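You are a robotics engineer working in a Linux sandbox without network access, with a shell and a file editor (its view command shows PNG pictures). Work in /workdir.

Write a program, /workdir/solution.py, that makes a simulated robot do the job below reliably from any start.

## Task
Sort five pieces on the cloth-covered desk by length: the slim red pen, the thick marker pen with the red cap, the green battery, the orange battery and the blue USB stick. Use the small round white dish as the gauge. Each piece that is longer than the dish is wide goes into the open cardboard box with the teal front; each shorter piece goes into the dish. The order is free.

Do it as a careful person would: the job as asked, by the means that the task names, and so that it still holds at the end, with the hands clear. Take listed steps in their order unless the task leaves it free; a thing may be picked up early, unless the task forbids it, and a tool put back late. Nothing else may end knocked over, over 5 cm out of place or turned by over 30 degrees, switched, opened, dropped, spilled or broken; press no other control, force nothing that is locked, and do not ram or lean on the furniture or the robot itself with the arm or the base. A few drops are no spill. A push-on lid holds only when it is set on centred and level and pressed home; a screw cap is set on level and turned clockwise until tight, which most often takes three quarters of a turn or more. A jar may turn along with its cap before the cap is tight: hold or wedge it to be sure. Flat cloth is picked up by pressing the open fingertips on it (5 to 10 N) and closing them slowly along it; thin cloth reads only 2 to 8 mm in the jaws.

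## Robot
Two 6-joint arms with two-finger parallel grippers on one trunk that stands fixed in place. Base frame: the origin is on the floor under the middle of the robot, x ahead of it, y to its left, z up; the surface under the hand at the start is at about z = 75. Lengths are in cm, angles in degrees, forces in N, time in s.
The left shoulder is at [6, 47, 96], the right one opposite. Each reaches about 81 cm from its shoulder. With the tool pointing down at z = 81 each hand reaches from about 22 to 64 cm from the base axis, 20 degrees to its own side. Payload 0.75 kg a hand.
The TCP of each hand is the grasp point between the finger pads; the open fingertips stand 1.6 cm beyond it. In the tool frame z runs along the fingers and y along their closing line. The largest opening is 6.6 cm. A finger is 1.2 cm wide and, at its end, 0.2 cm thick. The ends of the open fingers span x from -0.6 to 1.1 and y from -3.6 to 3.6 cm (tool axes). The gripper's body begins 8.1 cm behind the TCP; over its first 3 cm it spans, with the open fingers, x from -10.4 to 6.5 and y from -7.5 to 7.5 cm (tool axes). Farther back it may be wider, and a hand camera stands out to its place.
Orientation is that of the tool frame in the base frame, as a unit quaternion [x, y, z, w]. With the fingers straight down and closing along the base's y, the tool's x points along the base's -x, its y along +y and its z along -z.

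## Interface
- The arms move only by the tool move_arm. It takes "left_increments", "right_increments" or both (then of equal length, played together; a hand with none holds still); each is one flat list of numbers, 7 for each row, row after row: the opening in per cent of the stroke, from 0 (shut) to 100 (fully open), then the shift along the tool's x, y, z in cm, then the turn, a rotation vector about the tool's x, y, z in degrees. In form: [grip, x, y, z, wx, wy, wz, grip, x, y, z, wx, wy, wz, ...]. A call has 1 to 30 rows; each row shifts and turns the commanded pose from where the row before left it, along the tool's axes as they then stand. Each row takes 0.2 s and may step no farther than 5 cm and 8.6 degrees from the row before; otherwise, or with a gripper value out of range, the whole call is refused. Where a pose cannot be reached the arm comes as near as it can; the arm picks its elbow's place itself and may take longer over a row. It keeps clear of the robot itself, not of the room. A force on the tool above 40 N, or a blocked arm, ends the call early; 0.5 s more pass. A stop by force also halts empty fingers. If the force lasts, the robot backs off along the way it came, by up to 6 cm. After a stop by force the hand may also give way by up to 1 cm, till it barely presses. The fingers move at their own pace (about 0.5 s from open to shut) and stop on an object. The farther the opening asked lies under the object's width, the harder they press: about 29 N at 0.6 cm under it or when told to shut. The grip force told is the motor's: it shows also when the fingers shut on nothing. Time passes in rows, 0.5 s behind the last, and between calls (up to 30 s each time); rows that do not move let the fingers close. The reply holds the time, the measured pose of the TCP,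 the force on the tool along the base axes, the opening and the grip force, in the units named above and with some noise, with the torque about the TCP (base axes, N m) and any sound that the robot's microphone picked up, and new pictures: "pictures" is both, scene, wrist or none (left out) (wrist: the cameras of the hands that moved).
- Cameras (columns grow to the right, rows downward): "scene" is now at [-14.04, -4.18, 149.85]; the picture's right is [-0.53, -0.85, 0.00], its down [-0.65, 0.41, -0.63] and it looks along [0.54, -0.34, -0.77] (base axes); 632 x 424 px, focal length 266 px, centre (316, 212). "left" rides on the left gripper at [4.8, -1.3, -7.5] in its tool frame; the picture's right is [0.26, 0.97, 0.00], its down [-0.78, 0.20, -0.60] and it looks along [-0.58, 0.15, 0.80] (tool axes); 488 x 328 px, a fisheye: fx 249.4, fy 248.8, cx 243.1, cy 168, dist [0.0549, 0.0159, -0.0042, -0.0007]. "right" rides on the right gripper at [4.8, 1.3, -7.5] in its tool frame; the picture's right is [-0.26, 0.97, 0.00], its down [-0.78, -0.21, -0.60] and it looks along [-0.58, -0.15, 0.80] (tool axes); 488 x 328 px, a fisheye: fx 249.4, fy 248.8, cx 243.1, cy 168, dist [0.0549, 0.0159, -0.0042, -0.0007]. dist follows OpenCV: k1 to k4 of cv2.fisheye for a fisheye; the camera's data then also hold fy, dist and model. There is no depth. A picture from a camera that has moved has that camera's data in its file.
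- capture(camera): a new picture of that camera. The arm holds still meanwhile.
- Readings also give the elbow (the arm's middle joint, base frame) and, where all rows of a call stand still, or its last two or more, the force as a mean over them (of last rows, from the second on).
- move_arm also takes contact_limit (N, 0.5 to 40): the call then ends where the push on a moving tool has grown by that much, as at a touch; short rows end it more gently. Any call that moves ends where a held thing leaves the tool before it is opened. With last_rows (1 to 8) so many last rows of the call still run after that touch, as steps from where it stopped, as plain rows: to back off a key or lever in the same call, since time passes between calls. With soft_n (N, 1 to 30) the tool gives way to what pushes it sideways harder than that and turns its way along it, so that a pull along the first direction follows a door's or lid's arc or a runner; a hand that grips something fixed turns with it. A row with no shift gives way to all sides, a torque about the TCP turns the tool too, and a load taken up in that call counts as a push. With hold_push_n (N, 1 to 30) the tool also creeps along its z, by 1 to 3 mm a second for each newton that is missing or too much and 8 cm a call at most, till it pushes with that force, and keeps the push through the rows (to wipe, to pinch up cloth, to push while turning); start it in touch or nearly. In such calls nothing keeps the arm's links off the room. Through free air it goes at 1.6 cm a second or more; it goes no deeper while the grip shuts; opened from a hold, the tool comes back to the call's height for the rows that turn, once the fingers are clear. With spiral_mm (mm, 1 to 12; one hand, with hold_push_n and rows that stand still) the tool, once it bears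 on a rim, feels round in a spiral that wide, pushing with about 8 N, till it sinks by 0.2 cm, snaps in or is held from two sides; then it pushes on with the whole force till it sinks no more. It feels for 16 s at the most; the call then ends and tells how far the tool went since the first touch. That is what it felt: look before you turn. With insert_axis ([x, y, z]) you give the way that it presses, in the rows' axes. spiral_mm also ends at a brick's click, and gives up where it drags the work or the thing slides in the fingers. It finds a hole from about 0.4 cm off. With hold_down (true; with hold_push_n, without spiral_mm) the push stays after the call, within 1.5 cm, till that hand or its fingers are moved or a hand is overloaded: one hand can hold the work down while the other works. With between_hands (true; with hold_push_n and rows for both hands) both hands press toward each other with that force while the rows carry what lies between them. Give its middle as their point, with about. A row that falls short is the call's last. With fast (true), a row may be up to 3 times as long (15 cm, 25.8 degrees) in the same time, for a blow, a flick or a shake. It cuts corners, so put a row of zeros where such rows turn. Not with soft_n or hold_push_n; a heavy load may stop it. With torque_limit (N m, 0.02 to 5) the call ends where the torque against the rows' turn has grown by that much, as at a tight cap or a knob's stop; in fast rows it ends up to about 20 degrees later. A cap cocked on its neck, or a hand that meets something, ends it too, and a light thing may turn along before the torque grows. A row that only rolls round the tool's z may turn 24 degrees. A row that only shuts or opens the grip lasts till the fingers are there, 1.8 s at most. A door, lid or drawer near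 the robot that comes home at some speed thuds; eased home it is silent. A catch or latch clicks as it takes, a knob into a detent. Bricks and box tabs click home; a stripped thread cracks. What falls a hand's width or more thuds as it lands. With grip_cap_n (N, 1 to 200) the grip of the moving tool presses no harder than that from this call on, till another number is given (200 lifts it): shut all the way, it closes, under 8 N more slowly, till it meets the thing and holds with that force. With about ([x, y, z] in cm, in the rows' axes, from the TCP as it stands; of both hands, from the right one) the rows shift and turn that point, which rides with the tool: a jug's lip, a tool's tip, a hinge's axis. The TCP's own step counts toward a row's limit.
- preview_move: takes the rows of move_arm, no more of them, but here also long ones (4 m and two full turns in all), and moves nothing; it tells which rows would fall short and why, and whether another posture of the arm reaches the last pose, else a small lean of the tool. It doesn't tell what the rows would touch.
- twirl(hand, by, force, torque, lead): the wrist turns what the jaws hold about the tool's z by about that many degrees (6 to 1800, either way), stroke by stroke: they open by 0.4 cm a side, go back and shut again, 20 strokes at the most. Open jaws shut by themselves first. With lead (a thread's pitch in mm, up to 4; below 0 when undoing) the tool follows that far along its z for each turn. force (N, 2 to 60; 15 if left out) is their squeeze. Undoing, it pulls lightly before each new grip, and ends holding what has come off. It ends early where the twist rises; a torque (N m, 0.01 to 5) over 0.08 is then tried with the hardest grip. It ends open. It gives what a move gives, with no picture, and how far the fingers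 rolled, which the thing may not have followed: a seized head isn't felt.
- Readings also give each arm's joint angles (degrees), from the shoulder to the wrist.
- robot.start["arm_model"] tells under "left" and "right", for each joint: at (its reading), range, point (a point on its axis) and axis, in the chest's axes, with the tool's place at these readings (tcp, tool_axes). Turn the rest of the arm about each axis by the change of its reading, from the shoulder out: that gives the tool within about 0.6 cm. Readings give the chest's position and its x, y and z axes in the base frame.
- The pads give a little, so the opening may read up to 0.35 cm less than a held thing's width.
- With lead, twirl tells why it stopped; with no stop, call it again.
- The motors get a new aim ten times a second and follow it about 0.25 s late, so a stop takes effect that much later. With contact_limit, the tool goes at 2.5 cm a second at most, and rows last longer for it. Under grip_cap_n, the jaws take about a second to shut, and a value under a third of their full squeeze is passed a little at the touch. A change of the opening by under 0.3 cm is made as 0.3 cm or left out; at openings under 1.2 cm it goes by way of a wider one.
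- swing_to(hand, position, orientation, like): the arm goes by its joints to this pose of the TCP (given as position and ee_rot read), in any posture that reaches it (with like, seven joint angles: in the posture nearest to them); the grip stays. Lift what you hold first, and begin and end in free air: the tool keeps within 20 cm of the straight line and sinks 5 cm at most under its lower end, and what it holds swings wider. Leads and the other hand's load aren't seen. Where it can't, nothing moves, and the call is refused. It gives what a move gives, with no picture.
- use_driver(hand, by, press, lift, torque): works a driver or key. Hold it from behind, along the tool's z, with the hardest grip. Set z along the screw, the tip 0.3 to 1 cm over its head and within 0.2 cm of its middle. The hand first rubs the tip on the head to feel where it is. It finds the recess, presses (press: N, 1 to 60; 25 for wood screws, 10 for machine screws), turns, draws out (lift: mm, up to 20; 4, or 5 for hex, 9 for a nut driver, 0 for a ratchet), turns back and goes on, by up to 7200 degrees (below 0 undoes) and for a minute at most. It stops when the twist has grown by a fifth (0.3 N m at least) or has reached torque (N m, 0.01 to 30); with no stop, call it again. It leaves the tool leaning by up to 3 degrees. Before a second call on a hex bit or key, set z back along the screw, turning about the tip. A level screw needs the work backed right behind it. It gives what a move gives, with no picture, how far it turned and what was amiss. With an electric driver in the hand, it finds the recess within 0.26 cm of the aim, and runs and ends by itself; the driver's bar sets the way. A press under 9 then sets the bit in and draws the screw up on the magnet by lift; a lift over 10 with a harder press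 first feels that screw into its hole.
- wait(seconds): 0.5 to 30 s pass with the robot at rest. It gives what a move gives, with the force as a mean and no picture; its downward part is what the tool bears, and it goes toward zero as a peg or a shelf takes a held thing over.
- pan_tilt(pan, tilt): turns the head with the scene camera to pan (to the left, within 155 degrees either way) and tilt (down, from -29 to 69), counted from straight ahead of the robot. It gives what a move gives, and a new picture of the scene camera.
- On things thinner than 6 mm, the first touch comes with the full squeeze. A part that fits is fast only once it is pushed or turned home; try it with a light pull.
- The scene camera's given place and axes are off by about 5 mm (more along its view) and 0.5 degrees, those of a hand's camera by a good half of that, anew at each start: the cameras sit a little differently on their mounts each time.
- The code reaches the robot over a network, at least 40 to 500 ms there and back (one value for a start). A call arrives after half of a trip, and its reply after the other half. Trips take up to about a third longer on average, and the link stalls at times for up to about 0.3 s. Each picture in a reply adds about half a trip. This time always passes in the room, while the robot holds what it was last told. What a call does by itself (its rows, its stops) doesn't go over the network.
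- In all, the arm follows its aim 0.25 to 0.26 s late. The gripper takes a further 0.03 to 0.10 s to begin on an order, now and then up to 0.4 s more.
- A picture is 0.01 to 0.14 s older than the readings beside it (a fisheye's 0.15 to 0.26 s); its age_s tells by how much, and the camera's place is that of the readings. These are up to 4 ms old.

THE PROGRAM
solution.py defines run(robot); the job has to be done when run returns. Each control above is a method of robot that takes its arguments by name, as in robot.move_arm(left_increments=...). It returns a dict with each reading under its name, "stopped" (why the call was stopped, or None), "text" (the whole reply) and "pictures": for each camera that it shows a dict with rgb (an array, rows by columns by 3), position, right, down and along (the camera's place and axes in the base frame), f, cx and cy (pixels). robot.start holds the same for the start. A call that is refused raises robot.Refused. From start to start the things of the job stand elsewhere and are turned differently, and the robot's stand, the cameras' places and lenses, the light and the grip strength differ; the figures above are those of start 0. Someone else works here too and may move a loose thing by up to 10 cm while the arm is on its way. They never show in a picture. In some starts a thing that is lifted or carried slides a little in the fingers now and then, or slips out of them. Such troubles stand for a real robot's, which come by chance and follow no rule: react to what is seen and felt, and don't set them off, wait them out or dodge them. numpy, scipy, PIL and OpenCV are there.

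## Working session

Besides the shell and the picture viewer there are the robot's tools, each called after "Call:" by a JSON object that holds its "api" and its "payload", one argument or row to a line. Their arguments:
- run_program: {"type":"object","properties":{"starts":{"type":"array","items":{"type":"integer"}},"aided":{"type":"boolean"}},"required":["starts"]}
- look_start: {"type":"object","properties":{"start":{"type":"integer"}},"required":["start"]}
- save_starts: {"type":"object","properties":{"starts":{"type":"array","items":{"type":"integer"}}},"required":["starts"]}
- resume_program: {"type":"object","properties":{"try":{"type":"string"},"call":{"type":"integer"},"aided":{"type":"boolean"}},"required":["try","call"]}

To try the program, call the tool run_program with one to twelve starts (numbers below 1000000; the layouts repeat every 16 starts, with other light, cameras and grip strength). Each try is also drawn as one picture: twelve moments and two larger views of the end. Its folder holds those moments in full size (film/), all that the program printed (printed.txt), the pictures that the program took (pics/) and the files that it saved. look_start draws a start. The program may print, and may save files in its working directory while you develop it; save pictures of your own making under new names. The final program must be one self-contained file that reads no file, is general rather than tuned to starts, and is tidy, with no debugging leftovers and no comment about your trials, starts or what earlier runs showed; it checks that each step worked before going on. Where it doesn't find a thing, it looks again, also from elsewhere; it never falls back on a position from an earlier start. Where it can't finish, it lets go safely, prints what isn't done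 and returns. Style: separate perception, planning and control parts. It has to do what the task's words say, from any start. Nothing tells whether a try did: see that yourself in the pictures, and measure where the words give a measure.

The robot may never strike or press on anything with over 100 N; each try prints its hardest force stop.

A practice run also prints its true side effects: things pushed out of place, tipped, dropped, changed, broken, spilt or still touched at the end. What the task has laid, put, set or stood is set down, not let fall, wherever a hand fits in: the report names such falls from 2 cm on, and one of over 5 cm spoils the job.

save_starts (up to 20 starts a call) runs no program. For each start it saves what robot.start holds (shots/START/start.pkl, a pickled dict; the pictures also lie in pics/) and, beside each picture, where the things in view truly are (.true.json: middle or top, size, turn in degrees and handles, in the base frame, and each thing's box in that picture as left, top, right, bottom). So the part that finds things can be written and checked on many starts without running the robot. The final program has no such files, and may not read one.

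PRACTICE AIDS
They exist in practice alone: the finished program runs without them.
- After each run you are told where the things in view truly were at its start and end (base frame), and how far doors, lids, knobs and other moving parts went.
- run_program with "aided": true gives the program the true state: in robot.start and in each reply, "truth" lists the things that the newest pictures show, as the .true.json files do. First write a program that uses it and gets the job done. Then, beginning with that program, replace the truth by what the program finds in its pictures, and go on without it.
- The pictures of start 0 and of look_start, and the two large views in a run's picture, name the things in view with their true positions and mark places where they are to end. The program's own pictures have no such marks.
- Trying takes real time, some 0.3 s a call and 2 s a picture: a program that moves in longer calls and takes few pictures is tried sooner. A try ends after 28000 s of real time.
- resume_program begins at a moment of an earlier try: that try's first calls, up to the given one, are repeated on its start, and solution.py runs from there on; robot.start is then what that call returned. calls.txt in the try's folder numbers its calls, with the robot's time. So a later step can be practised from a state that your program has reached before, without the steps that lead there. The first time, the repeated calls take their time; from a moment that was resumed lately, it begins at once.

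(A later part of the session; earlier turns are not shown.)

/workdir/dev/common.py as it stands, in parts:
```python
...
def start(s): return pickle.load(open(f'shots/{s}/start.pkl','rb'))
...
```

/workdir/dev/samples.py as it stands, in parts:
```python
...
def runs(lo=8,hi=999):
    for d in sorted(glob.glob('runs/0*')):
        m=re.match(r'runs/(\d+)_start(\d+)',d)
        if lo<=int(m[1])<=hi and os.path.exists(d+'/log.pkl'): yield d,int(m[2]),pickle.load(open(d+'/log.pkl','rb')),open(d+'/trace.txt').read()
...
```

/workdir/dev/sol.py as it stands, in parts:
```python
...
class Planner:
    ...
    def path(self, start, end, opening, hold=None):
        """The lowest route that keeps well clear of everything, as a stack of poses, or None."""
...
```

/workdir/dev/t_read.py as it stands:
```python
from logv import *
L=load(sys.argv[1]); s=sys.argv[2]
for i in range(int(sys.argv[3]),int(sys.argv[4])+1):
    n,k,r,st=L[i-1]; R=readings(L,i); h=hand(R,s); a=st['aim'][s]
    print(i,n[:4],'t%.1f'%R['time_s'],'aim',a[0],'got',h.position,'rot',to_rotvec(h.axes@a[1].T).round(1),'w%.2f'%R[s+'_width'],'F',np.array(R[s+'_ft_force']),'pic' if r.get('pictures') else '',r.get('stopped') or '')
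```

Call:
{"api": "run_program", "payload": {
  "starts": [98,100,101,103,106,107,110,113]
}}

```text
start 98: the program ran to its end; ended at 349 s after 235 calls; force stops 0; side effects: none; picture: runs/010_start98/film.png
truly, at the start (base frame, cm): pen middle [34.8, 9.8, 75.8], turned 12.0 degrees; software box middle [45.7, -11.1, 86.8], turned -90.0 degrees; marker pen middle [30.5, -7.0, 75.9], turned -90.0 degrees; rechargeable battery middle [50.0, 19.0, 76.0], turned -90.0 degrees; trinket dish middle [60.0, 10.0, 76.2], turned -90.0 degrees; rechargeable battery middle [47.8, 8.1, 76.0], turned 154.0 degrees; usb stick middle [42.0, 17.5, 75.8], turned 0.0 degrees; software box lid middle [51.5, -11.2, 94.2], turned to 170.0 degrees (shut 0.0, open 170.0); handbook cover middle [46.1, -12.0, 79.9], turned to -0.0 degrees (shut 0.0, open 175.0); handbook middle [46.0, -12.0, 78.7], turned -91.0 degrees; mouse mat middle [41.3, 13.2, 75.1], turned -90.0 degrees; course book middle [46.0, -12.1, 76.2], turned -91.0 degrees; keypad enter key middle [44.5, 34.7, 75.9], slid to -0.0 (shut 0.0, open 0.2); keypad dot key middle [43.4, 36.5, 75.9], slid to -0.0 (shut 0.0, open 0.2); keypad three key middle [45.3, 36.6, 76.0], slid to -0.0 (shut 0.0, open 0.2); keypad plus key middle [47.3, 34.8, 76.2], slid to -0.0 (shut 0.0, open 0.2)
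truly, at the end (base frame, cm): pen middle [46.6, -11.1, 82.4], turned 103.0 degrees; software box middle [45.7, -11.1, 86.8], turned -90.0 degrees; rechargeable battery middle [57.2, 9.2, 76.5], turned -39.0 degrees; trinket dish middle [58.4, 10.6, 76.2], turned -92.0 degrees; rechargeable battery middle [58.4, 11.2, 77.5], turned 137.0 degrees; usb stick middle [58.5, 10.3, 76.3], turned 53.0 degrees; second ctrl key middle [42.7, 50.0, 75.9], slid to -0.0 (shut 0.0, open 0.2); menu key middle [42.6, 53.1, 75.9], slid to -0.0 (shut 0.0, open 0.2); second shift key middle [44.6, 50.6, 76.0], slid to -0.0 (shut 0.0, open 0.2); second alt key middle [42.4, 55.7, 75.9], slid to -0.0 (shut 0.0, open 0.2); keypad zero key middle [43.3, 39.3, 75.9], slid to -0.0 (shut 0.0, open 0.2); enter key middle [46.5, 50.2, 76.2], slid to -0.0 (shut 0.0, open 0.2); keypad one key middle [45.1, 40.4, 76.0], slid to -0.0 (shut 0.0, open 0.2); manual middle [31.7, -65.0, 75.8], turned -90.0 degrees; keypad two key middle [45.2, 38.5, 76.0], slid to -0.0 (shut 0.0, open 0.2); keypad dot key middle [43.4, 36.5, 75.9], slid to -0.0 (shut 0.0, open 0.2)
truly, parts that move: software box lid turns from 0 (shut) to 170 (open) degrees: 170 at the start, 170 to 170 on the way, 170 at the end; handbook cover turns from 0 (shut) to 175 (open) degrees: -0 at the start, -0 to -0 on the way, -0 at the end; keypad enter key slides from 0 (shut) to 2 (open) mm: -0 at the start, -0 to -0 on the way, -0 at the end; keypad dot key slides from 0 (shut) to 2 (open) mm: -0 at the start, -0 to -0 on the way, -0 at the end; keypad three key slides from 0 (shut) to 2 (open) mm: -0 at the start, -0 to -0 on the way, -0 at the end; keypad plus key slides from 0 (shut) to 2 (open) mm: -0 at the start, -0 to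 -0 on the way, -0 at the end; left key slides from 0 (shut) to 2 (open) mm: -0 at the start, -0 to -0 on the way, -0 at the end; second ctrl key slides from 0 (shut) to 2 (open) mm: -0 at the start, -0 to -0 on the way, -0 at the end
slim red pen: it lies elsewhere than was thought.
The blue USB stick is in the dish: it is 5.4 cm long, the dish 10.7 cm wide.
The green battery is in the dish: it is 5.0 cm long, the dish 10.7 cm wide.
The orange battery is in the dish: it is 4.6 cm long, the dish 10.7 cm wide.
The slim red pen is in the box: it is 14.4 cm long, the dish 10.7 cm wide.
The thick marker pen is in the box: it is 13.4 cm long, the dish 10.7 cm wide.

start 100: the program ran to its end; ended at 268 s after 214 calls; force stops 0; side effects: none; picture: runs/010_start100/film.png
truly, at the start (base frame, cm): pen middle [31.6, 0.9, 75.8], turned -96.0 degrees; software box middle [40.7, -21.1, 86.8], turned -90.0 degrees; marker pen middle [25.5, -17.0, 75.9], turned -90.0 degrees; rechargeable battery middle [45.0, 9.0, 76.0], turned -90.0 degrees; trinket dish middle [55.0, 0.0, 76.2], turned -90.0 degrees; rechargeable battery middle [39.7, -4.5, 76.0], turned 25.0 degrees; usb stick middle [37.0, 7.5, 75.8], turned 0.0 degrees; software box lid middle [46.5, -21.2, 94.2], turned to 170.0 degrees (shut 0.0, open 170.0); handbook cover middle [41.1, -22.0, 79.9], turned to -0.0 degrees (shut 0.0, open 175.0); handbook middle [41.0, -22.0, 78.7], turned -91.0 degrees; course book middle [41.0, -22.1, 76.2], turned -91.0 degrees; mouse mat middle [36.3, 3.2, 75.1], turned -90.0 degrees; keypad enter key middle [39.5, 24.7, 75.9], slid to -0.0 (shut 0.0, open 0.2); keypad dot key middle [38.4, 26.5, 75.9], slid to -0.0 (shut 0.0, open 0.2); keypad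 plus key middle [42.3, 24.8, 76.2], slid to -0.0 (shut 0.0, open 0.2); keypad three key middle [40.3, 26.6, 76.0], slid to -0.0 (shut 0.0, open 0.2)
truly, at the end (base frame, cm): pen middle [41.3, -21.1, 83.0], turned 84.0 degrees; software box middle [40.7, -21.2, 86.8], turned -90.0 degrees; rechargeable battery middle [56.1, 1.9, 76.8], turned -38.0 degrees; trinket dish middle [55.0, 0.0, 76.2], turned -90.0 degrees; rechargeable battery middle [53.7, -0.9, 76.5], turned -49.0 degrees; usb stick middle [55.2, 0.3, 76.3], turned 48.0 degrees; software box lid middle [46.5, -21.2, 94.2], turned to 170.0 degrees (shut 0.0, open 170.0); second alt key middle [37.4, 45.7, 75.9], slid to -0.0 (shut 0.0, open 0.2); menu key middle [37.5, 43.1, 75.9], slid to -0.0 (shut 0.0, open 0.2); space bar middle [37.0, 53.0, 75.9], slid to -0.0 (shut 0.0, open 0.2); second ctrl key middle [37.7, 40.0, 75.9], slid to -0.0 (shut 0.0, open 0.2); second shift key middle [39.6, 40.6, 76.0], slid to -0.0 (shut 0.0, open 0.2); headphone plug middle [52.0, -54.5, 79.3], turned -90.0 degrees; enter key middle [41.5, 40.2, 76.2], slid to -0.0 (shut 0.0, open 0.2); computer keyboard middle [41.9, 44.4, 75.8], turned -87.0 degrees; alt key middle [36.6, 60.2, 75.9], slid to -0.0 (shut 0.0, open 0.2)
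truly, parts that move: software box lid turns from 0 (shut) to 170 (open) degrees: 170 at the start, 170 to 170 on the way, 170 at the end; handbook cover turns from 0 (shut) to 175 (open) degrees: -0 at the start, -0 to -0 on the way, -0 at the end; keypad enter key slides from 0 (shut) to 2 (open) mm: -0 at the start, -0 to -0 on the way, -0 at the end; keypad dot key slides from 0 (shut) to 2 (open) mm: -0 at the start, -0 to -0 on the way, -0 at the end; keypad plus key slides from 0 (shut) to 2 (open) mm: -0 at the start, -0 to -0 on the way, -0 at the end; keypad three key slides from 0 (shut) to 2 (open) mm: -0 at the start, -0 to -0 on the way, -0 at the end; second alt key slides from 0 (shut) to 2 (open) mm: -0 at the start, -0 to -0 on the way, -0 at the end; comma key slides from 0 (shut) to 2 (open) mm: -0 at the start, -0 to -0 on the way, -0 at the end
The blue USB stick is in the dish: it is 5.5 cm long, the dish 11.0 cm wide.
The green battery is in the dish: it is 5.1 cm long, the dish 11.0 cm wide.
The orange battery is in the dish: it is 4.5 cm long, the dish 11.0 cm wide.
The slim red pen is in the box: it is 13.8 cm long, the dish 11.0 cm wide.
The thick marker pen is in the box: it is 13.3 cm long, the dish 11.0 cm wide.

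start 101: the program ran to its end; ended at 279 s after 214 calls; force stops 0; side effects: none; picture: runs/010_start101/film.png
truly, at the start (base frame, cm): pen middle [34.0, 12.2, 75.8], turned 74.0 degrees; software box middle [45.7, -11.1, 86.8], turned -90.0 degrees; marker pen middle [31.4, -4.4, 75.9], turned 95.0 degrees; rechargeable battery middle [50.0, 19.0, 76.0], turned -90.0 degrees; trinket dish middle [60.0, 10.0, 76.2], turned -90.0 degrees; rechargeable battery middle [47.4, 8.2, 76.0], turned -60.0 degrees; usb stick middle [42.0, 17.5, 75.8], turned 0.0 degrees; software box lid middle [51.5, -11.2, 94.2], turned to 170.0 degrees (shut 0.0, open 170.0); handbook cover middle [46.1, -12.0, 79.9], turned to -0.0 degrees (shut 0.0, open 175.0); handbook middle [46.0, -12.0, 78.7], turned -91.0 degrees; mouse mat middle [41.3, 13.2, 75.1], turned -90.0 degrees; course book middle [46.0, -12.1, 76.2], turned -91.0 degrees; keypad enter key middle [44.5, 34.7, 75.9], slid to -0.0 (shut 0.0, open 0.2); keypad dot key middle [43.4, 36.5, 75.9], slid to -0.0 (shut 0.0, open 0.2); keypad plus key middle [47.3, 34.8, 76.2], slid to -0.0 (shut 0.0, open 0.2); keypad three key middle [45.3, 36.6, 76.0], slid to -0.0 (shut 0.0, open 0.2)
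truly, at the end (base frame, cm): pen middle [44.9, -11.1, 82.9], turned 83.0 degrees; software box middle [45.7, -11.1, 86.8], turned -90.0 degrees; marker pen middle [45.7, -10.7, 83.8], turned -107.0 degrees; rechargeable battery middle [61.2, 11.4, 76.5], turned -40.0 degrees; trinket dish middle [60.0, 10.0, 76.2], turned -90.0 degrees; rechargeable battery middle [58.7, 8.7, 76.5], turned -42.0 degrees; usb stick middle [60.4, 9.9, 76.3], turned 49.0 degrees; second ctrl key middle [42.7, 50.0, 75.9], slid to -0.0 (shut 0.0, open 0.2); second shift key middle [44.6, 50.6, 76.0], slid to -0.0 (shut 0.0, open 0.2); keypad zero key middle [43.3, 39.3, 75.9], slid to -0.0 (shut 0.0, open 0.2); enter key middle [46.5, 50.2, 76.2], slid to -0.0 (shut 0.0, open 0.2); manual middle [31.7, -65.0, 75.8], turned -90.0 degrees; keypad enter key middle [44.5, 34.7, 75.9], slid to -0.0 (shut 0.0, open 0.2); headphone plug middle [57.0, -44.5, 79.3], turned -90.0 degrees; computer keyboard middle [46.9, 54.3, 75.8], turned -87.0 degrees; space bar middle [42.0, 62.9, 75.9], slid to -0.0 (shut 0.0, open 0.2)
truly, parts that move: software box lid turns from 0 (shut) to 170 (open) degrees: 170 at the start, 170 to 170 on the way, 170 at the end; handbook cover turns from 0 (shut) to 175 (open) degrees: -0 at the start, -0 to -0 on the way, -0 at the end; keypad enter key slides from 0 (shut) to 2 (open) mm: -0 at the start, -0 to -0 on the way, -0 at the end; keypad dot key slides from 0 (shut) to 2 (open) mm: -0 at the start, -0 to -0 on the way, -0 at the end; keypad plus key slides from 0 (shut) to 2 (open) mm: -0 at the start, -0 to -0 on the way, -0 at the end; keypad three key slides from 0 (shut) to 2 (open) mm: -0 at the start, -0 to -0 on the way, -0 at the end; left key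 slides from 0 (shut) to 2 (open) mm: -0 at the start, -0 to -0 on the way, -0 at the end; second ctrl key slides from 0 (shut) to 2 (open) mm: -0 at the start, -0 to -0 on the way, -0 at the end
The blue USB stick is in the dish: it is 5.6 cm long, the dish 11.2 cm wide.
The green battery is in the dish: it is 4.9 cm long, the dish 11.2 cm wide.
The orange battery is in the dish: it is 4.5 cm long, the dish 11.2 cm wide.
The slim red pen is in the box: it is 14.1 cm long, the dish 11.2 cm wide.
The thick marker pen is in the box: it is 13.5 cm long, the dish 11.2 cm wide.

start 103: the program ran to its end; ended at 319 s after 229 calls; force stops 0; side effects: none; picture: runs/010_start103/film.png
truly, at the start (base frame, cm): pen middle [32.7, 0.8, 75.8], turned 13.0 degrees; software box middle [40.7, -16.1, 86.8], turned -90.0 degrees; marker pen middle [25.5, -12.0, 75.9], turned -90.0 degrees; rechargeable battery middle [45.0, 14.0, 76.0], turned -90.0 degrees; trinket dish middle [55.0, 5.0, 76.2], turned -90.0 degrees; rechargeable battery middle [45.3, 1.6, 76.0], turned 169.0 degrees; usb stick middle [37.0, 12.5, 75.8], turned 0.0 degrees; software box lid middle [46.5, -16.2, 94.2], turned to 170.0 degrees (shut 0.0, open 170.0); handbook cover middle [41.1, -17.0, 79.9], turned to -0.0 degrees (shut 0.0, open 175.0); handbook middle [41.0, -17.0, 78.7], turned -91.0 degrees; mouse mat middle [36.3, 8.2, 75.1], turned -90.0 degrees; course book middle [41.0, -17.1, 76.2], turned -91.0 degrees; keypad enter key middle [39.5, 29.7, 75.9], slid to -0.0 (shut 0.0, open 0.2); keypad dot key middle [38.4, 31.5, 75.9], slid to -0.0 (shut 0.0, open 0.2); keypad plus key middle [42.3, 29.8, 76.2], slid to -0.0 (shut 0.0, open 0.2); keypad three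 key middle [40.3, 31.6, 76.0], slid to -0.0 (shut 0.0, open 0.2)
truly, at the end (base frame, cm): pen middle [39.7, -16.1, 82.6], turned 79.0 degrees; software box middle [40.7, -16.1, 86.8], turned -90.0 degrees; trinket dish middle [55.0, 5.0, 76.2], turned -90.0 degrees; rechargeable battery middle [53.9, 4.5, 77.9], turned 133.0 degrees; second ctrl key middle [37.7, 45.0, 75.9], slid to -0.0 (shut 0.0, open 0.2); second shift key middle [39.6, 45.6, 76.0], slid to -0.0 (shut 0.0, open 0.2); enter key middle [41.5, 45.2, 76.2], slid to -0.0 (shut 0.0, open 0.2); space bar middle [37.0, 58.0, 75.9], slid to -0.0 (shut 0.0, open 0.2); computer keyboard middle [41.9, 49.4, 75.8], turned -87.0 degrees; software box lid middle [46.5, -16.2, 94.2], turned to 170.0 degrees (shut 0.0, open 170.0); headphone plug middle [52.0, -49.5, 79.3], turned -90.0 degrees; keypad zero key middle [38.3, 34.3, 75.9], slid to -0.0 (shut 0.0, open 0.2); keypad enter key middle [39.5, 29.7, 75.9], slid to -0.0 (shut 0.0, open 0.2); keypad nine key middle [44.1, 31.8, 76.4], slid to -0.0 (shut 0.0, open 0.2); shift key middle [38.3, 68.6, 76.0], slid to -0.0 (shut 0.0, open 0.2); mic fader middle [51.7, -62.8, 80.2], slid to 0.0 (shut 0.0, open 6.0)
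truly, parts that move: software box lid turns from 0 (shut) to 170 (open) degrees: 170 at the start, 170 to 170 on the way, 170 at the end; handbook cover turns from 0 (shut) to 175 (open) degrees: -0 at the start, -0 to -0 on the way, -0 at the end; keypad enter key slides from 0 (shut) to 2 (open) mm: -0 at the start, -0 to -0 on the way, -0 at the end; keypad dot key slides from 0 (shut) to 2 (open) mm: -0 at the start, -0 to -0 on the way, -0 at the end; keypad plus key slides from 0 (shut) to 2 (open) mm: -0 at the start, -0 to -0 on the way, -0 at the end; keypad three key slides from 0 (shut) to 2 (open) mm: -0 at the start, -0 to -0 on the way, -0 at the end; menu key slides from 0 (shut) to 2 (open) mm: -0 at the start, -0 to -0 on the way, -0 at the end; second ctrl key slides from 0 (shut) to 2 (open) mm: -0 at the start, -0 to -0 on the way, -0 at the end
The blue USB stick is in the dish: it is 5.6 cm long, the dish 11.1 cm wide.
The green battery is in the dish: it is 5.2 cm long, the dish 11.1 cm wide.
The orange battery is in the dish: it is 4.4 cm long, the dish 11.1 cm wide.
The slim red pen is in the box: it is 14.4 cm long, the dish 11.1 cm wide.
The thick marker pen is in the box: it is 13.5 cm long, the dish 11.1 cm wide.

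start 106: the program ran to its end; ended at 313 s after 241 calls; force stops 0; side effects: none; picture: runs/010_start106/film.png
truly, at the start (base frame, cm): pen middle [29.2, 4.5, 75.8], turned 75.0 degrees; software box middle [40.7, -16.1, 86.8], turned -90.0 degrees; marker pen middle [26.4, -11.5, 75.9], turned 93.0 degrees; rechargeable battery middle [45.0, 14.0, 76.0], turned -90.0 degrees; trinket dish middle [56.8, 4.2, 76.2], turned -96.0 degrees; rechargeable battery middle [39.7, 1.0, 76.0], turned -69.0 degrees; usb stick middle [37.0, 12.5, 75.8], turned 0.0 degrees; software box lid middle [46.5, -16.2, 94.2], turned to 170.0 degrees (shut 0.0, open 170.0); handbook cover middle [41.1, -17.0, 79.9], turned to -0.0 degrees (shut 0.0, open 175.0); handbook middle [41.0, -17.0, 78.7], turned -91.0 degrees; mouse mat middle [36.3, 8.2, 75.1], turned -90.0 degrees; course book middle [41.0, -17.1, 76.2], turned -91.0 degrees; keypad enter key middle [39.5, 29.7, 75.9], slid to -0.0 (shut 0.0, open 0.2); keypad dot key middle [38.4, 31.5, 75.9], slid to -0.0 (shut 0.0, open 0.2); keypad plus key middle [42.3, 29.8, 76.2], slid to -0.0 (shut 0.0, open 0.2); keypad three key middle [40.3, 31.6, 76.0], slid to -0.0 (shut 0.0, open 0.2)
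truly, at the end (base frame, cm): pen middle [41.5, -16.2, 82.4], turned -76.0 degrees; software box middle [40.7, -16.1, 86.8], turned -90.0 degrees; marker pen middle [40.1, -16.2, 82.8], turned 79.0 degrees; rechargeable battery middle [55.9, 2.8, 76.5], turned -34.0 degrees; trinket dish middle [56.8, 4.2, 76.2], turned -96.0 degrees; rechargeable battery middle [57.6, 5.7, 76.5], turned -31.0 degrees; usb stick middle [56.9, 4.2, 76.3], turned 57.0 degrees; software box lid middle [46.5, -16.2, 94.2], turned to 170.0 degrees (shut 0.0, open 170.0); menu key middle [37.6, 48.1, 75.9], slid to -0.0 (shut 0.0, open 0.2); second ctrl key middle [37.7, 45.0, 75.9], slid to -0.0 (shut 0.0, open 0.2); second shift key middle [39.6, 45.6, 76.0], slid to -0.0 (shut 0.0, open 0.2); headphone plug middle [52.0, -49.5, 79.3], turned -90.0 degrees; enter key middle [41.5, 45.2, 76.2], slid to -0.0 (shut 0.0, open 0.2); space bar middle [37.0, 57.9, 75.9], slid to -0.0 (shut 0.0, open 0.2); computer keyboard middle [41.9, 49.3, 75.8], turned -87.0 degrees; keypad one key middle [40.1, 35.4, 76.0], slid to -0.0 (shut 0.0, open 0.2)
truly, parts that move: software box lid turns from 0 (shut) to 170 (open) degrees: 170 at the start, 170 to 170 on the way, 170 at the end; handbook cover turns from 0 (shut) to 175 (open) degrees: -0 at the start, -0 to -0 on the way, -0 at the end; keypad enter key slides from 0 (shut) to 2 (open) mm: -0 at the start, -0 to -0 on the way, -0 at the end; keypad dot key slides from 0 (shut) to 2 (open) mm: -0 at the start, -0 to -0 on the way, -0 at the end; keypad plus key slides from 0 (shut) to 2 (open) mm: -0 at the start, -0 to -0 on the way, -0 at the end; keypad three key slides from 0 (shut) to 2 (open) mm: -0 at the start, -0 to -0 on the way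, -0 at the end; menu key slides from 0 (shut) to 2 (open) mm: -0 at the start, -0 to -0 on the way, -0 at the end; second ctrl key slides from 0 (shut) to 2 (open) mm: -0 at the start, -0 to -0 on the way, -0 at the end
green battery: the fingers didn't shut on it.
The blue USB stick is in the dish: it is 5.2 cm long, the dish 10.4 cm wide.
The green battery is in the dish: it is 4.5 cm long, the dish 10.4 cm wide.
The orange battery is in the dish: it is 4.5 cm long, the dish 10.4 cm wide.
The slim red pen is in the box: it is 14.2 cm long, the dish 10.4 cm wide.
The thick marker pen is in the box: it is 13.6 cm long, the dish 10.4 cm wide.

start 107: the program ran to its end; ended at 271 s after 218 calls; force stops 0; side effects: none; picture: runs/010_start107/film.png
truly, at the start (base frame, cm): pen middle [30.5, 8.5, 75.8], turned -79.0 degrees; software box middle [40.7, -16.1, 86.8], turned -90.0 degrees; marker pen middle [24.3, -10.3, 75.9], turned -86.0 degrees; rechargeable battery middle [45.0, 14.0, 76.0], turned -90.0 degrees; trinket dish middle [55.0, 5.0, 76.2], turned -90.0 degrees; rechargeable battery middle [43.5, 7.2, 76.0], turned 166.0 degrees; usb stick middle [37.0, 12.5, 75.8], turned 0.0 degrees; software box lid middle [46.5, -16.2, 94.2], turned to 170.0 degrees (shut 0.0, open 170.0); handbook cover middle [41.1, -17.0, 79.9], turned to -0.0 degrees (shut 0.0, open 175.0); handbook middle [41.0, -17.0, 78.7], turned -91.0 degrees; course book middle [41.0, -17.1, 76.2], turned -91.0 degrees; mouse mat middle [36.3, 8.2, 75.1], turned -90.0 degrees; keypad enter key middle [39.5, 29.7, 75.9], slid to -0.0 (shut 0.0, open 0.2)
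truly, at the end (base frame, cm): pen middle [41.7, -16.1, 82.6], turned 102.0 degrees; software box middle [40.7, -16.1, 86.8], turned -90.0 degrees; rechargeable battery middle [56.2, 6.4, 76.5], turned -41.0 degrees; trinket dish middle [55.0, 5.0, 76.2], turned -90.0 degrees; rechargeable battery middle [53.6, 3.8, 76.5], turned 132.0 degrees; usb stick middle [54.8, 5.1, 76.3], turned -138.0 degrees; software box lid middle [46.5, -16.1, 94.2], turned to 170.0 degrees (shut 0.0, open 170.0); second ctrl key middle [37.7, 45.0, 75.9], slid to -0.0 (shut 0.0, open 0.2); second shift key middle [39.6, 45.6, 76.0], slid to -0.0 (shut 0.0, open 0.2); headphone plug middle [52.0, -49.5, 79.3], turned -90.0 degrees; enter key middle [41.5, 45.2, 76.2], slid to -0.0 (shut 0.0, open 0.2); space bar middle [37.0, 58.0, 75.9], slid to -0.0 (shut 0.0, open 0.2); computer keyboard middle [41.9, 49.4, 75.8], turned -87.0 degrees; keypad zero key middle [38.3, 34.3, 75.9], slid to -0.0 (shut 0.0, open 0.2); keypad two key middle [40.2, 33.5, 76.0], slid to -0.0 (shut 0.0, open 0.2); keypad seven key middle [43.9, 35.6, 76.4], slid to -0.0 (shut 0.0, open 0.2)
truly, parts that move: software box lid turns from 0 (shut) to 170 (open) degrees: 170 at the start, 170 to 170 on the way, 170 at the end; handbook cover turns from 0 (shut) to 175 (open) degrees: -0 at the start, -0 to -0 on the way, -0 at the end; keypad enter key slides from 0 (shut) to 2 (open) mm: -0 at the start, -0 to -0 on the way, -0 at the end; menu key slides from 0 (shut) to 2 (open) mm: -0 at the start, -0 to -0 on the way, -0 at the end; second ctrl key slides from 0 (shut) to 2 (open) mm: -0 at the start, -0 to -0 on the way, -0 at the end; second alt key slides from 0 (shut) to 2 (open) mm: -0 at the start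, -0 to -0 on the way, -0 at the end; second shift key slides from 0 (shut) to 2 (open) mm: -0 at the start, -0 to -0 on the way, -0 at the end; slash key slides from 0 (shut) to 2 (open) mm: -0 at the start, -0 to -0 on the way, -0 at the end
The blue USB stick is in the dish: it is 5.3 cm long, the dish 10.4 cm wide.
The green battery is in the dish: it is 5.0 cm long, the dish 10.4 cm wide.
The orange battery is in the dish: it is 4.5 cm long, the dish 10.4 cm wide.
The slim red pen is in the box: it is 13.4 cm long, the dish 10.4 cm wide.
The thick marker pen is in the box: it is 13.1 cm long, the dish 10.4 cm wide.

start 110: the program ran to its end; ended at 270 s after 219 calls; force stops 0; side effects: none; picture: runs/010_start110/film.png
truly, at the start (base frame, cm): pen middle [30.6, 8.9, 75.8], turned 158.0 degrees; software box middle [40.7, -11.1, 86.8], turned -90.0 degrees; marker pen middle [25.5, -7.0, 75.9], turned -90.0 degrees; rechargeable battery middle [45.0, 19.0, 76.0], turned -90.0 degrees; trinket dish middle [56.2, 11.4, 76.2], turned 172.0 degrees; rechargeable battery middle [43.3, 7.3, 76.0], turned 39.0 degrees; usb stick middle [37.0, 17.5, 75.8], turned 0.0 degrees; software box lid middle [46.5, -11.2, 94.2], turned to 170.0 degrees (shut 0.0, open 170.0); handbook cover middle [41.1, -12.0, 79.9], turned to -0.0 degrees (shut 0.0, open 175.0); handbook middle [41.0, -12.0, 78.7], turned -91.0 degrees; course book middle [41.0, -12.1, 76.2], turned -91.0 degrees; mouse mat middle [36.3, 13.2, 75.1], turned -90.0 degrees; keypad enter key middle [39.5, 34.7, 75.9], slid to -0.0 (shut 0.0, open 0.2); keypad dot key middle [38.4, 36.5, 75.9], slid to -0.0 (shut 0.0, open 0.2)
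truly, at the end (base frame, cm): pen middle [40.3, -11.2, 83.0], turned -95.0 degrees; software box middle [40.7, -11.1, 86.8], turned -90.0 degrees; marker pen middle [39.1, -11.0, 83.7], turned 89.0 degrees; rechargeable battery middle [57.0, 13.4, 76.7], turned -28.0 degrees; trinket dish middle [56.2, 11.4, 76.2], turned 172.0 degrees; rechargeable battery middle [54.8, 10.4, 76.5], turned -58.0 degrees; usb stick middle [56.5, 10.8, 76.3], turned 33.0 degrees; second ctrl key middle [37.7, 50.0, 75.9], slid to -0.0 (shut 0.0, open 0.2); second shift key middle [39.6, 50.6, 76.0], slid to -0.0 (shut 0.0, open 0.2); menu key middle [37.6, 53.1, 75.9], slid to -0.0 (shut 0.0, open 0.2); enter key middle [41.5, 50.2, 76.2], slid to -0.0 (shut 0.0, open 0.2); keypad zero key middle [38.3, 39.3, 75.9], slid to -0.0 (shut 0.0, open 0.2); keypad one key middle [40.1, 40.4, 76.0], slid to -0.0 (shut 0.0, open 0.2); second alt key middle [37.4, 55.7, 75.9], slid to -0.0 (shut 0.0, open 0.2); end key middle [43.6, 45.1, 76.4], slid to -0.0 (shut 0.0, open 0.2); keypad four key middle [42.0, 40.5, 76.2], slid to -0.0 (shut 0.0, open 0.2)
truly, parts that move: software box lid turns from 0 (shut) to 170 (open) degrees: 170 at the start, 170 to 170 on the way, 170 at the end; handbook cover turns from 0 (shut) to 175 (open) degrees: -0 at the start, -0 to -0 on the way, -0 at the end; keypad enter key slides from 0 (shut) to 2 (open) mm: -0 at the start, -0 to -0 on the way, -0 at the end; keypad dot key slides from 0 (shut) to 2 (open) mm: -0 at the start, -0 to -0 on the way, -0 at the end; left key slides from 0 (shut) to 2 (open) mm: -0 at the start, -0 to -0 on the way, -0 at the end; down key slides from 0 (shut) to 2 (open) mm: -0 at the start, -0 to -0 on the way, -0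 at the end; second ctrl key slides from 0 (shut) to 2 (open) mm: -0 at the start, -0 to -0 on the way, -0 at the end; right key slides from 0 (shut) to 2 (open) mm: -0 at the start, -0 to -0 on the way, -0 at the end
The blue USB stick is in the dish: it is 5.5 cm long, the dish 10.6 cm wide.
The green battery is in the dish: it is 5.1 cm long, the dish 10.6 cm wide.
The orange battery is in the dish: it is 5.0 cm long, the dish 10.6 cm wide.
The slim red pen is in the box: it is 13.8 cm long, the dish 10.6 cm wide.
The thick marker pen is in the box: it is 13.1 cm long, the dish 10.6 cm wide.

start 113: the program ran to its end; ended at 363 s after 245 calls; force stops 0; side effects: none; picture: runs/010_start113/film.png
truly, at the start (base frame, cm): pen middle [29.2, 13.0, 75.8], turned -124.0 degrees; software box middle [40.7, -11.1, 86.8], turned -90.0 degrees; marker pen middle [24.3, -8.1, 75.9], turned 91.0 degrees; rechargeable battery middle [45.0, 19.0, 76.0], turned -90.0 degrees; trinket dish middle [55.0, 10.0, 76.2], turned -90.0 degrees; rechargeable battery middle [42.1, 9.6, 76.0], turned -69.0 degrees; usb stick middle [37.0, 17.5, 75.8], turned 0.0 degrees; software box lid middle [46.5, -11.2, 94.2], turned to 170.0 degrees (shut 0.0, open 170.0); handbook cover middle [41.1, -12.0, 79.9], turned to -0.0 degrees (shut 0.0, open 175.0); handbook middle [41.0, -12.0, 78.7], turned -91.0 degrees; mouse mat middle [36.3, 13.2, 75.1], turned -90.0 degrees; course book middle [41.0, -12.1, 76.2], turned -91.0 degrees; keypad enter key middle [39.5, 34.7, 75.9], slid to -0.0 (shut 0.0, open 0.2); keypad plus key middle [42.3, 34.8, 76.2], slid to -0.0 (shut 0.0, open 0.2); keypad dot key middle [38.4, 36.5, 75.9], slid to -0.0 (shut 0.0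, open 0.2); keypad three key middle [40.3, 36.6, 76.0], slid to -0.0 (shut 0.0, open 0.2)
truly, at the end (base frame, cm): software box middle [40.7, -11.1, 86.8], turned -90.0 degrees; marker pen middle [6.4, -19.8, 5.4], turned -134.0 degrees; rechargeable battery middle [53.7, 8.9, 76.5], turned -40.0 degrees; trinket dish middle [55.0, 10.0, 76.2], turned -90.0 degrees; rechargeable battery middle [54.1, 10.6, 77.0], turned -51.0 degrees; usb stick middle [56.4, 10.6, 76.3], turned 18.0 degrees; left key middle [37.9, 46.7, 75.9], slid to -0.0 (shut 0.0, open 0.2); second ctrl key middle [37.7, 50.0, 75.9], slid to -0.0 (shut 0.0, open 0.2); down key middle [38.0, 44.8, 75.9], slid to -0.0 (shut 0.0, open 0.2); right key middle [38.1, 42.9, 75.9], slid to -0.0 (shut 0.0, open 0.2); second shift key middle [39.6, 50.6, 76.0], slid to -0.0 (shut 0.0, open 0.2); up key middle [39.9, 44.9, 76.0], slid to -0.0 (shut 0.0, open 0.2); menu key middle [37.5, 53.1, 75.9], slid to -0.0 (shut 0.0, open 0.2); headphone plug middle [52.0, -44.5, 79.3], turned -90.0 degrees; enter key middle [41.5, 50.2, 76.2], slid to -0.0 (shut 0.0, open 0.2); keypad zero key middle [38.3, 39.3, 75.9], slid to -0.0 (shut 0.0, open 0.2)
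truly, parts that move: software box lid turns from 0 (shut) to 170 (open) degrees: 170 at the start, 170 to 170 on the way, 170 at the end; handbook cover turns from 0 (shut) to 175 (open) degrees: -0 at the start, -0 to -0 on the way, -0 at the end; keypad enter key slides from 0 (shut) to 2 (open) mm: -0 at the start, -0 to -0 on the way, -0 at the end; keypad plus key slides from 0 (shut) to 2 (open) mm: -0 at the start, -0 to -0 on the way, -0 at the end; keypad dot key slides from 0 (shut) to 2 (open) mm: -0 at the start, -0 to -0 on the way, -0 at the end; keypad three key slides from 0 (shut) to 2 (open) mm: -0 at the start, -0 to -0 on the way, -0 at the end; left key slides from 0 (shut) to 2 (open) mm: -0 at the start, -0 to -0 on the way, -0 at the end; second ctrl key slides from 0 (shut) to 2 (open) mm: -0 at the start, -0 to -0 on the way, -0 at the end
thick marker pen: the right arm was stopped: stopped in row 1 (right hand): the held thing left the tool; the commanded pose is now the measured one.
The blue USB stick is in the dish: it is 5.4 cm long, the dish 11.0 cm wide.
The green battery is in the dish: it is 5.0 cm long, the dish 11.0 cm wide.
The orange battery is in the dish: it is 4.6 cm long, the dish 11.0 cm wide.
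The slim red pen is in the box: it is 14.0 cm long, the dish 11.0 cm wide.
The thick marker pen is in the box: it is 13.5 cm long, the dish 11.0 cm wide.
```

```bash
cd /workdir; sed -n '/sort thick/,$p' runs/010_start113/trace.txt | cut -c1-200 | head -60; grep -h area runs/010*/trace.txt | tr '\n' ' '
```

```text
>> 166 sort thick marker pen
   167 path -> path32/116
>> 169 sight_box right thick marker pen
   169 path -> path18/115
   172 around -> P([ 40.44 -10.53  93.7 ] d[0.01 1.   0.  ] q0.91)
   172 sight_box -> ([ 0.29 -0.09  0.  ],[0. 0. 0.])
   172 path -> path24/103
>> 174 approach right thick marker pen
   175 add  {'thick marker pen': 'P([24.11 -8.01 76.15] d[0.06 1.   0.  ] q0.78)', 'dish': 'None'} -> [ 0.73 -0.04 -0.02]
   178 add  {'thick marker pen': 'P([24.16 -7.99 76.15] d[0.06 1.   0.  ] q0.78)', 'dish': 'None'} -> [ 0.61 -0.12  0.16]
   182 add  {'thick marker pen': 'P([24.19 -8.12 76.15] d[0.05 1.   0.  ] q0.72)', 'dish': 'None'} -> [ 0.14 -0.3   0.38]
   182 approach -> (P([24.2  -8.16 76.15] d[0.05 1.   0.  ] q0.71),M([ 24.14 -11.66  77.29] o4.6 c0.5 n[87.2  -0.03]))
>> 182 pick right thick marker pen
   195 touch_down -> -0.34
!! 198 stopped in row 1 (right hand): the held thing left the tool; the commanded pose is now the measured one ['heard: thud']
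>> 198 recover thick marker pen
>> 199 sort thick marker pen
   200 path -> path20/116
>> 202 search thick marker pen
   203 path -> path24/115
   205 path -> path5/96
   207 path -> path11/96
   209 path -> path26/95
   211 path -> path19/96
   213 path -> path18/116
   214 path -> path15/115
   216 path -> path4/100
   218 path -> path14/106
   220 path -> path3/101
   222 path -> path6/100
   224 path -> path32/112
   227 path -> path11/96
   229 path -> path3/95
   231 path -> path10/95
   233 path -> path7/101
   235 path -> path13/106
   237 view_into_box 0.00 -> M([ 40.6  -12.12 101.79] o6.6 c0.5 n[  6.   -48.     0.68  16.68])
   237 view_into_box 0.00 -> M([ 40.26  -9.29 101.97] o6.6 c0.0 n[180.01 -40.16   0.    17.09])
   237 path -> path30/106
   239 around -> P([ 40.55 -10.13  93.7 ] d[0.05 1.   0.  ] q0.99)
   239 area 2.402917671203613
   239 view_into_box -4.00 -> M([ 41.24 -16.09 101.77] o6.6 c2.0 n[ 12.23 -56.38  -2.15  16.22])
   239 view_into_box -4.00 -> M([ 40.39 -13.29 101.97] o6.6 c0.0 n[180.01 -40.16  -4.    17.09])
   239 path -> path2/102
   241 around -> P([ 40.68 -10.34  93.7 ] d[0.05 1.   0.  ] q1.00)
   241 area 2.3260169792175294
   241 view_into_box 4.00 -> M([ 40.24  -7.74 101.93] o6.6 c0.0 n[  1.03 -41.47   4.09  17.03])
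   241 view_into_box 4.00 -> M([ 40.13  -5.3  101.97] o6.6 c0.0 n[180.01 -40.16   4.    17.09])
   241 path -> path4/102
   243 around -> P([ 40.28 -10.35  93.7 ] d[0.07 1.   0.  ] q0.91)
   243 area 2.8887451171875
   243 box_shows thick marker pen -> True
>> 243 review
   243 path -> path26/116
cpu 21.718225083 calls 245 shift [ 0.16 -0.05  0.  ]
   168 area 2.5393057250976563    212 area 5.000318756103516    159 area 2.685310249328613    212 area 4.883441047668457    182 area 3.189708023071289    227 area 6.741193771362305    194 area 2.4245346450805663    239 area 4.9145835113525385    171 area 2.7917100906372068    216 area 5.627443084716797    168 area 1.8130349349975585    216 area 3.8407454681396485    166 area 2.461340389251709    239 area 2.402917671203613    241 area 2.3260169792175294    243 area 2.8887451171875    186 area 3.389256820678711    233 area 7.303529663085937 
```

View /workdir/runs/010_start113/film.png

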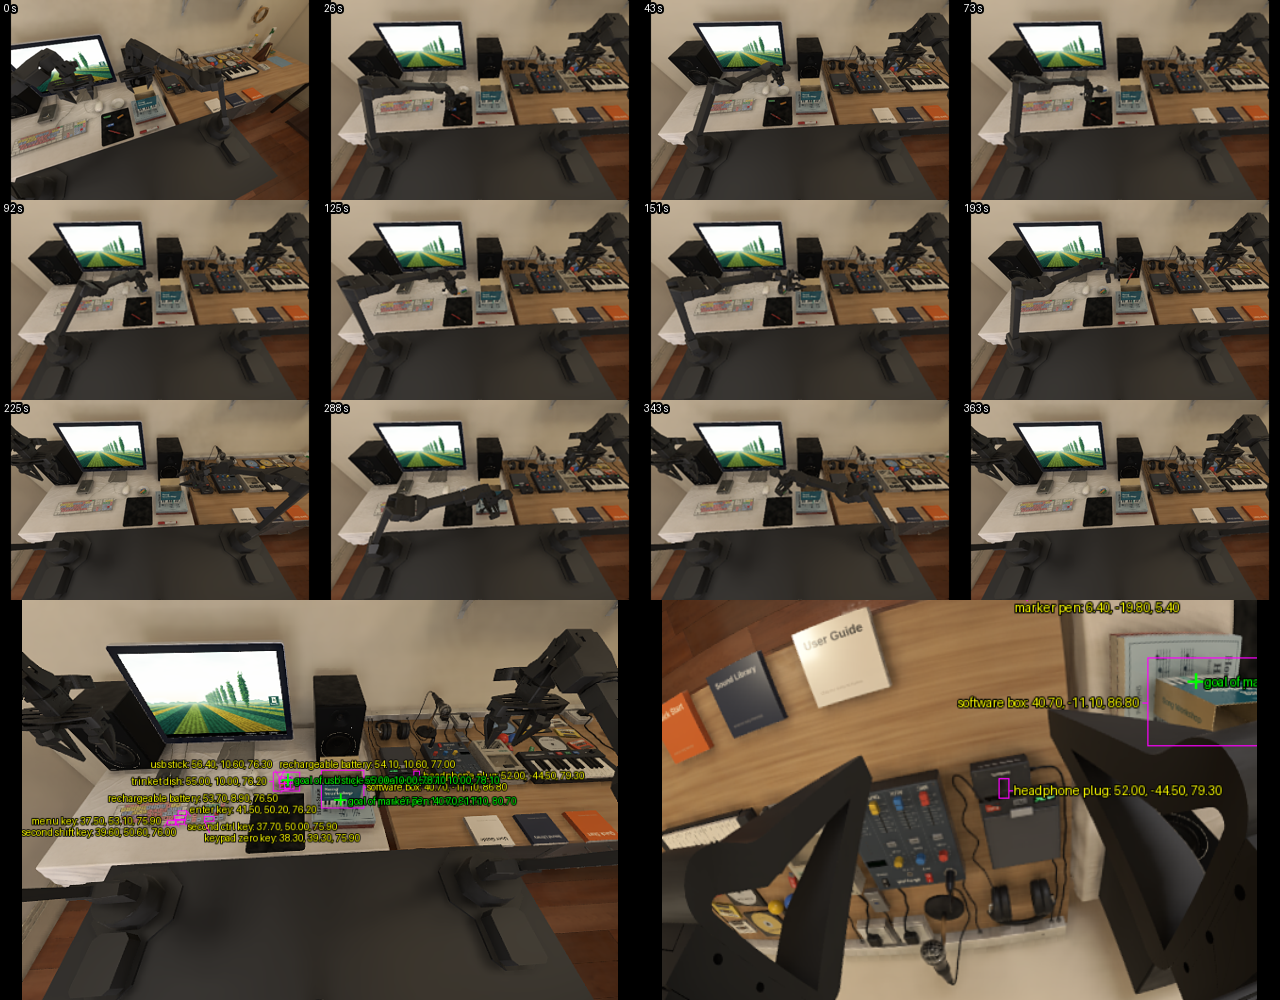

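```bash
cd /workdir; python dev/t_read.py 113 right 192 199; python - <<'E'
import sys; sys.path.insert(0,'dev')
from samples import *
for d,s,L,T in runs(lo=2):
    for m in re.finditer(r'!! (\d+) (.*)',T):
        i=int(m[1]); 
        if 'left the tool' in m[2]:
            side='right' if 'right hand' in m[2] else 'left'
            piece=re.findall(r'pick \w+ (.*)',T[:m.start()])[-1]; j=int(re.findall(r'(\d+) touch_down',T[:m.start()])[-1])
            print(s,piece,i,m[2][:20],m[2][-16:])
            for k in range(j,i+1):
                r=L[k-1][2]; print('    ',k,r['time_s'],np.array(r[side+'_position']),r[side+'_width'],r[side+'_finger_force'],len(L[k-1][1].get(side+'_increments',[]))//7)
E
grep -c . runs/0*/printed.txt | tr '\n' ' '
```

```text
192 move t254.3 aim [ 23.86 -11.89  76.34] got [ 23.97 -11.92  76.83] rot [ 0.2 -0.4 -0.1] w4.60 F [ -5.8 -12.1   6. ]  
193 move t255.2 aim [ 23.96 -11.73  76.09] got [ 24.   -11.9   76.82] rot [ 0.2 -0.3 -0.2] w4.55 F [ -9.  -17.1  12. ]  
194 move t256.0 aim [ 24.04 -11.59  75.84] got [ 24.04 -11.84  76.82] rot [-0.1 -0.3 -0.9] w4.50 F [-12.6 -25.5  18.2]  
195 move t256.9 aim [ 24.04 -11.59  77.14] got [ 24.04 -11.78  76.95] rot [-0.2 -0.2 -0.4] w4.60 F [-4.9 -9.6 -2. ]  
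196 move t258.2 aim [ 24.04 -11.59  77.14] got [ 24.03 -11.75  76.98] rot [-0.1 -0.   0. ] w1.54 F [-2.2 -4.8 -0.1]  
197 move t260.0 aim [ 24.04 -11.59  92.42] got [ 23.88 -11.82  91.01] rot [-1.   0.7 -0.2] w1.71 F [-0.7 -1.6 -9.3]  
198 move t261.1 aim [ 24.04 -11.59  92.42] got [ 23.86 -11.81  91.08] rot [-1.2  0.7 -0.2] w0.00 F [1.9 0.7 0.2] pic stopped in row 1 (right hand): the held thing left the tool; the commanded pose is now the measured one
199 move t262.6 aim [ 23.86 -11.81  91.08] got [ 23.86 -11.82  91.07] rot [0. 0. 0.] w6.60 F [0.8 0.9 0.9]  
runs/002_start12/printed.txt:60 runs/003_start15/printed.txt:13 runs/004_start12/printed.txt:43 runs/007_start12/printed.txt:53 runs/008_start102/printed.txt:15 runs/008_start104/printed.txt:18 runs/008_start111/printed.txt:6 runs/008_start96/printed.txt:6 runs/009_start105/printed.txt:12 runs/009_start109/printed.txt:6 runs/009_start118/printed.txt:9 runs/009_start120/printed.txt:5 runs/009_start97/printed.txt:15 runs/009_start99/printed.txt:5 runs/010_start100/printed.txt:5 runs/010_start101/printed.txt:5 runs/010_start103/printed.txt:5 runs/010_start106/printed.txt:6 runs/010_start107/printed.txt:5 runs/010_start110/printed.txt:5 runs/010_start113/printed.txt:6 runs/010_start98/printed.txt:6 Traceback (most recent call last):
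  File "<stdin>", line 3, in <module>
  File "/workdir/dev/samples.py", line 14, in runs
    if lo<=int(m[1])<=hi and os.path.exists(d+'/log.pkl'): yield d,int(m[2]),pickle.load(open(d+'/log.pkl','rb')),open(d+'/trace.txt').read()
                                                                                                                  ~~~~^^^^^^^^^^^^^^^^
FileNotFoundError: [Errno 2] No such file or directory: 'runs/002_start12/trace.txt'
```

```bash
cd /workdir; cat > dev/t_slips.py <<'E'
from samples import *
for d,s,L,T in runs(lo=int(sys.argv[1])):
    for m in re.finditer(r'!! (\d+) (.*)',T):
        i=int(m[1]); 
        if 'left the tool' in m[2]:
            side='right' if 'right hand' in m[2] else 'left'
            piece=re.findall(r'pick \w+ (.*)',T[:m.start()])[-1]; j=int(re.findall(r'(\d+) touch_down',T[:m.start()])[-1])
            print(s,piece,i,m[2][:20],m[2][-16:])
            for k in range(j+1,i+1):
                r=L[k-1][2]; print('    ',k,r['time_s'],np.array(r[side+'_position']),r[side+'_width'],r[side+'_finger_force'],len(L[k-1][1].get(side+'_increments',[]))//7)
E
python dev/t_slips.py 8; grep -h -i -E "slip|left the tool" runs/0*/printed.txt | cut -c1-140;  python - <<'E'
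import sys; sys.path.insert(0,'dev')
from samples import *
for d,s,L,T in runs(lo=8):
    o=[]
    for m in re.finditer(r'pick (\w+) (\w+).*\n\s+(\d+) touch_down',T):
        j=int(m[3]); side=m[1]
        o.append('%s %.2f>%.2f F%.0f'%(m[2],L[j][2][side+'_width'],L[j+1][2][side+'_width'],L[j][2][side+'_finger_force']))
    print(s,*o,sep=' | ')
E
python dev/logv.py 113 175 182 198 200
```

```text
105 thick marker pen 250 stopped in row 6 (ri  measured one []
     249 398.8 [35.36 -7.9  76.79] 1.88 24.2 2
     250 401.3 [35.3  -8.27 90.66] 0.0 18.9 6
97 orange battery 110 stopped in row 6 (le  measured one []
     109 155.8 [42.11  9.73 77.34] 1.27 25.7 2
     110 158.5 [40.11 15.24 90.7 ] 0.0 20.2 6
113 thick marker pen 198 stopped in row 1 (ri  ['heard: thud']
     196 258.2 [ 24.03 -11.75  76.98] 1.54 32.8 2
     197 260.0 [ 23.88 -11.82  91.01] 1.71 0.0 6
     198 261.1 [ 23.86 -11.81  91.08] 0.0 25.8 1
orange battery: the left arm was stopped: stopped in row 4 (left hand): the held thing left the tool; the commanded pose is now the measured
orange battery: the left arm was stopped: stopped in row 4 (left hand): the held thing left the tool; the commanded pose is now the measured
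thick marker pen: the right arm was stopped: stopped in row 6 (right hand): the held thing left the tool; the commanded pose is now the meas
orange battery: the left arm was stopped: stopped in row 6 (left hand): the held thing left the tool; the commanded pose is now the measured
thick marker pen: the right arm was stopped: stopped in row 1 (right hand): the held thing left the tool; the commanded pose is now the meas
102 | blue 1.78>1.78 F33 | orange 1.28>1.26 F33 | slim 1.16>1.16 F33 | thick 1.92>1.92 F33
104 | blue 1.80>1.80 F27 | orange 1.28>1.28 F27 | slim 0.78>0.78 F28 | thick 1.56>1.56 F27
111 | blue 1.78>1.78 F33 | blue 1.78>1.78 F33 | green 1.25>1.25 F31 | orange 1.29>1.29 F33 | slim 0.82>0.82 F33 | thick 1.55>1.55 F33
96 | blue 4.89>6.60 F0 | blue 1.79>1.79 F33 | green 1.27>1.27 F33 | orange 1.30>1.30 F33 | slim 0.81>0.81 F33 | thick 1.87>1.87 F33
105 | blue 1.81>1.81 F24 | green 1.29>1.29 F24 | orange 1.29>1.29 F24 | slim 0.80>0.80 F24 | thick 1.88>0.00 F24 | thick 1.67>1.67 F24
109 | blue 1.80>1.80 F33 | green 1.30>1.30 F33 | orange 1.30>1.30 F33 | slim 0.86>0.86 F33 | thick 1.87>1.87 F33
118 | blue 1.80>1.80 F30 | green 1.28>1.28 F30 | orange 1.29>1.29 F30 | slim 0.88>0.88 F30 | thick 1.90>1.90 F30
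120 | blue 1.82>1.78 F29 | green 1.29>1.29 F29 | orange 1.29>1.29 F29 | slim 0.79>0.79 F29 | thick 1.55>1.55 F29
97 | blue 1.78>1.78 F26 | green 1.29>1.27 F26 | orange 1.27>0.00 F26 | orange 1.30>1.30 F26 | thick 1.57>1.57 F26
99 | blue 1.78>1.78 F24 | green 1.29>1.29 F24 | orange 1.29>1.29 F24 | slim 1.15>1.15 F24 | thick 1.57>1.57 F25
100 | blue 1.81>1.81 F33 | green 1.26>1.26 F33 | orange 1.28>1.28 F33 | slim 0.80>0.80 F33 | thick 1.55>1.55 F34
101 | blue 1.79>1.79 F33 | green 1.26>1.26 F33 | orange 1.26>1.26 F33 | slim 1.09>1.09 F33 | thick 1.90>1.90 F33
103 | blue 1.79>1.79 F24 | green 1.28>1.28 F24 | orange 1.28>1.28 F24 | slim 1.15>1.15 F24 | thick 1.57>1.57 F24
106 | blue 1.79>1.79 F27 | green 0.00>4.37 F21 | green 1.27>1.27 F27 | orange 1.27>1.27 F27 | slim 0.80>0.80 F27 | thick 1.90>1.90 F27
107 | blue 1.79>1.79 F33 | green 1.28>1.27 F33 | orange 1.28>1.28 F33 | slim 1.10>1.10 F33 | thick 1.56>1.56 F33
110 | blue 1.78>1.78 F33 | green 1.27>1.27 F32 | orange 1.27>1.27 F33 | slim 0.81>0.81 F33 | thick 1.55>1.55 F33
113 | blue 1.79>1.85 F32 | green 1.27>1.27 F33 | orange 1.27>1.27 F33 | slim 0.85>0.85 F33 | thick 1.54>1.71 F33
98 | blue 1.80>1.80 F32 | green 1.28>1.28 F32 | orange 1.28>1.28 F30 | slim 1.13>1.13 F32 | thick 1.88>1.88 F32
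```

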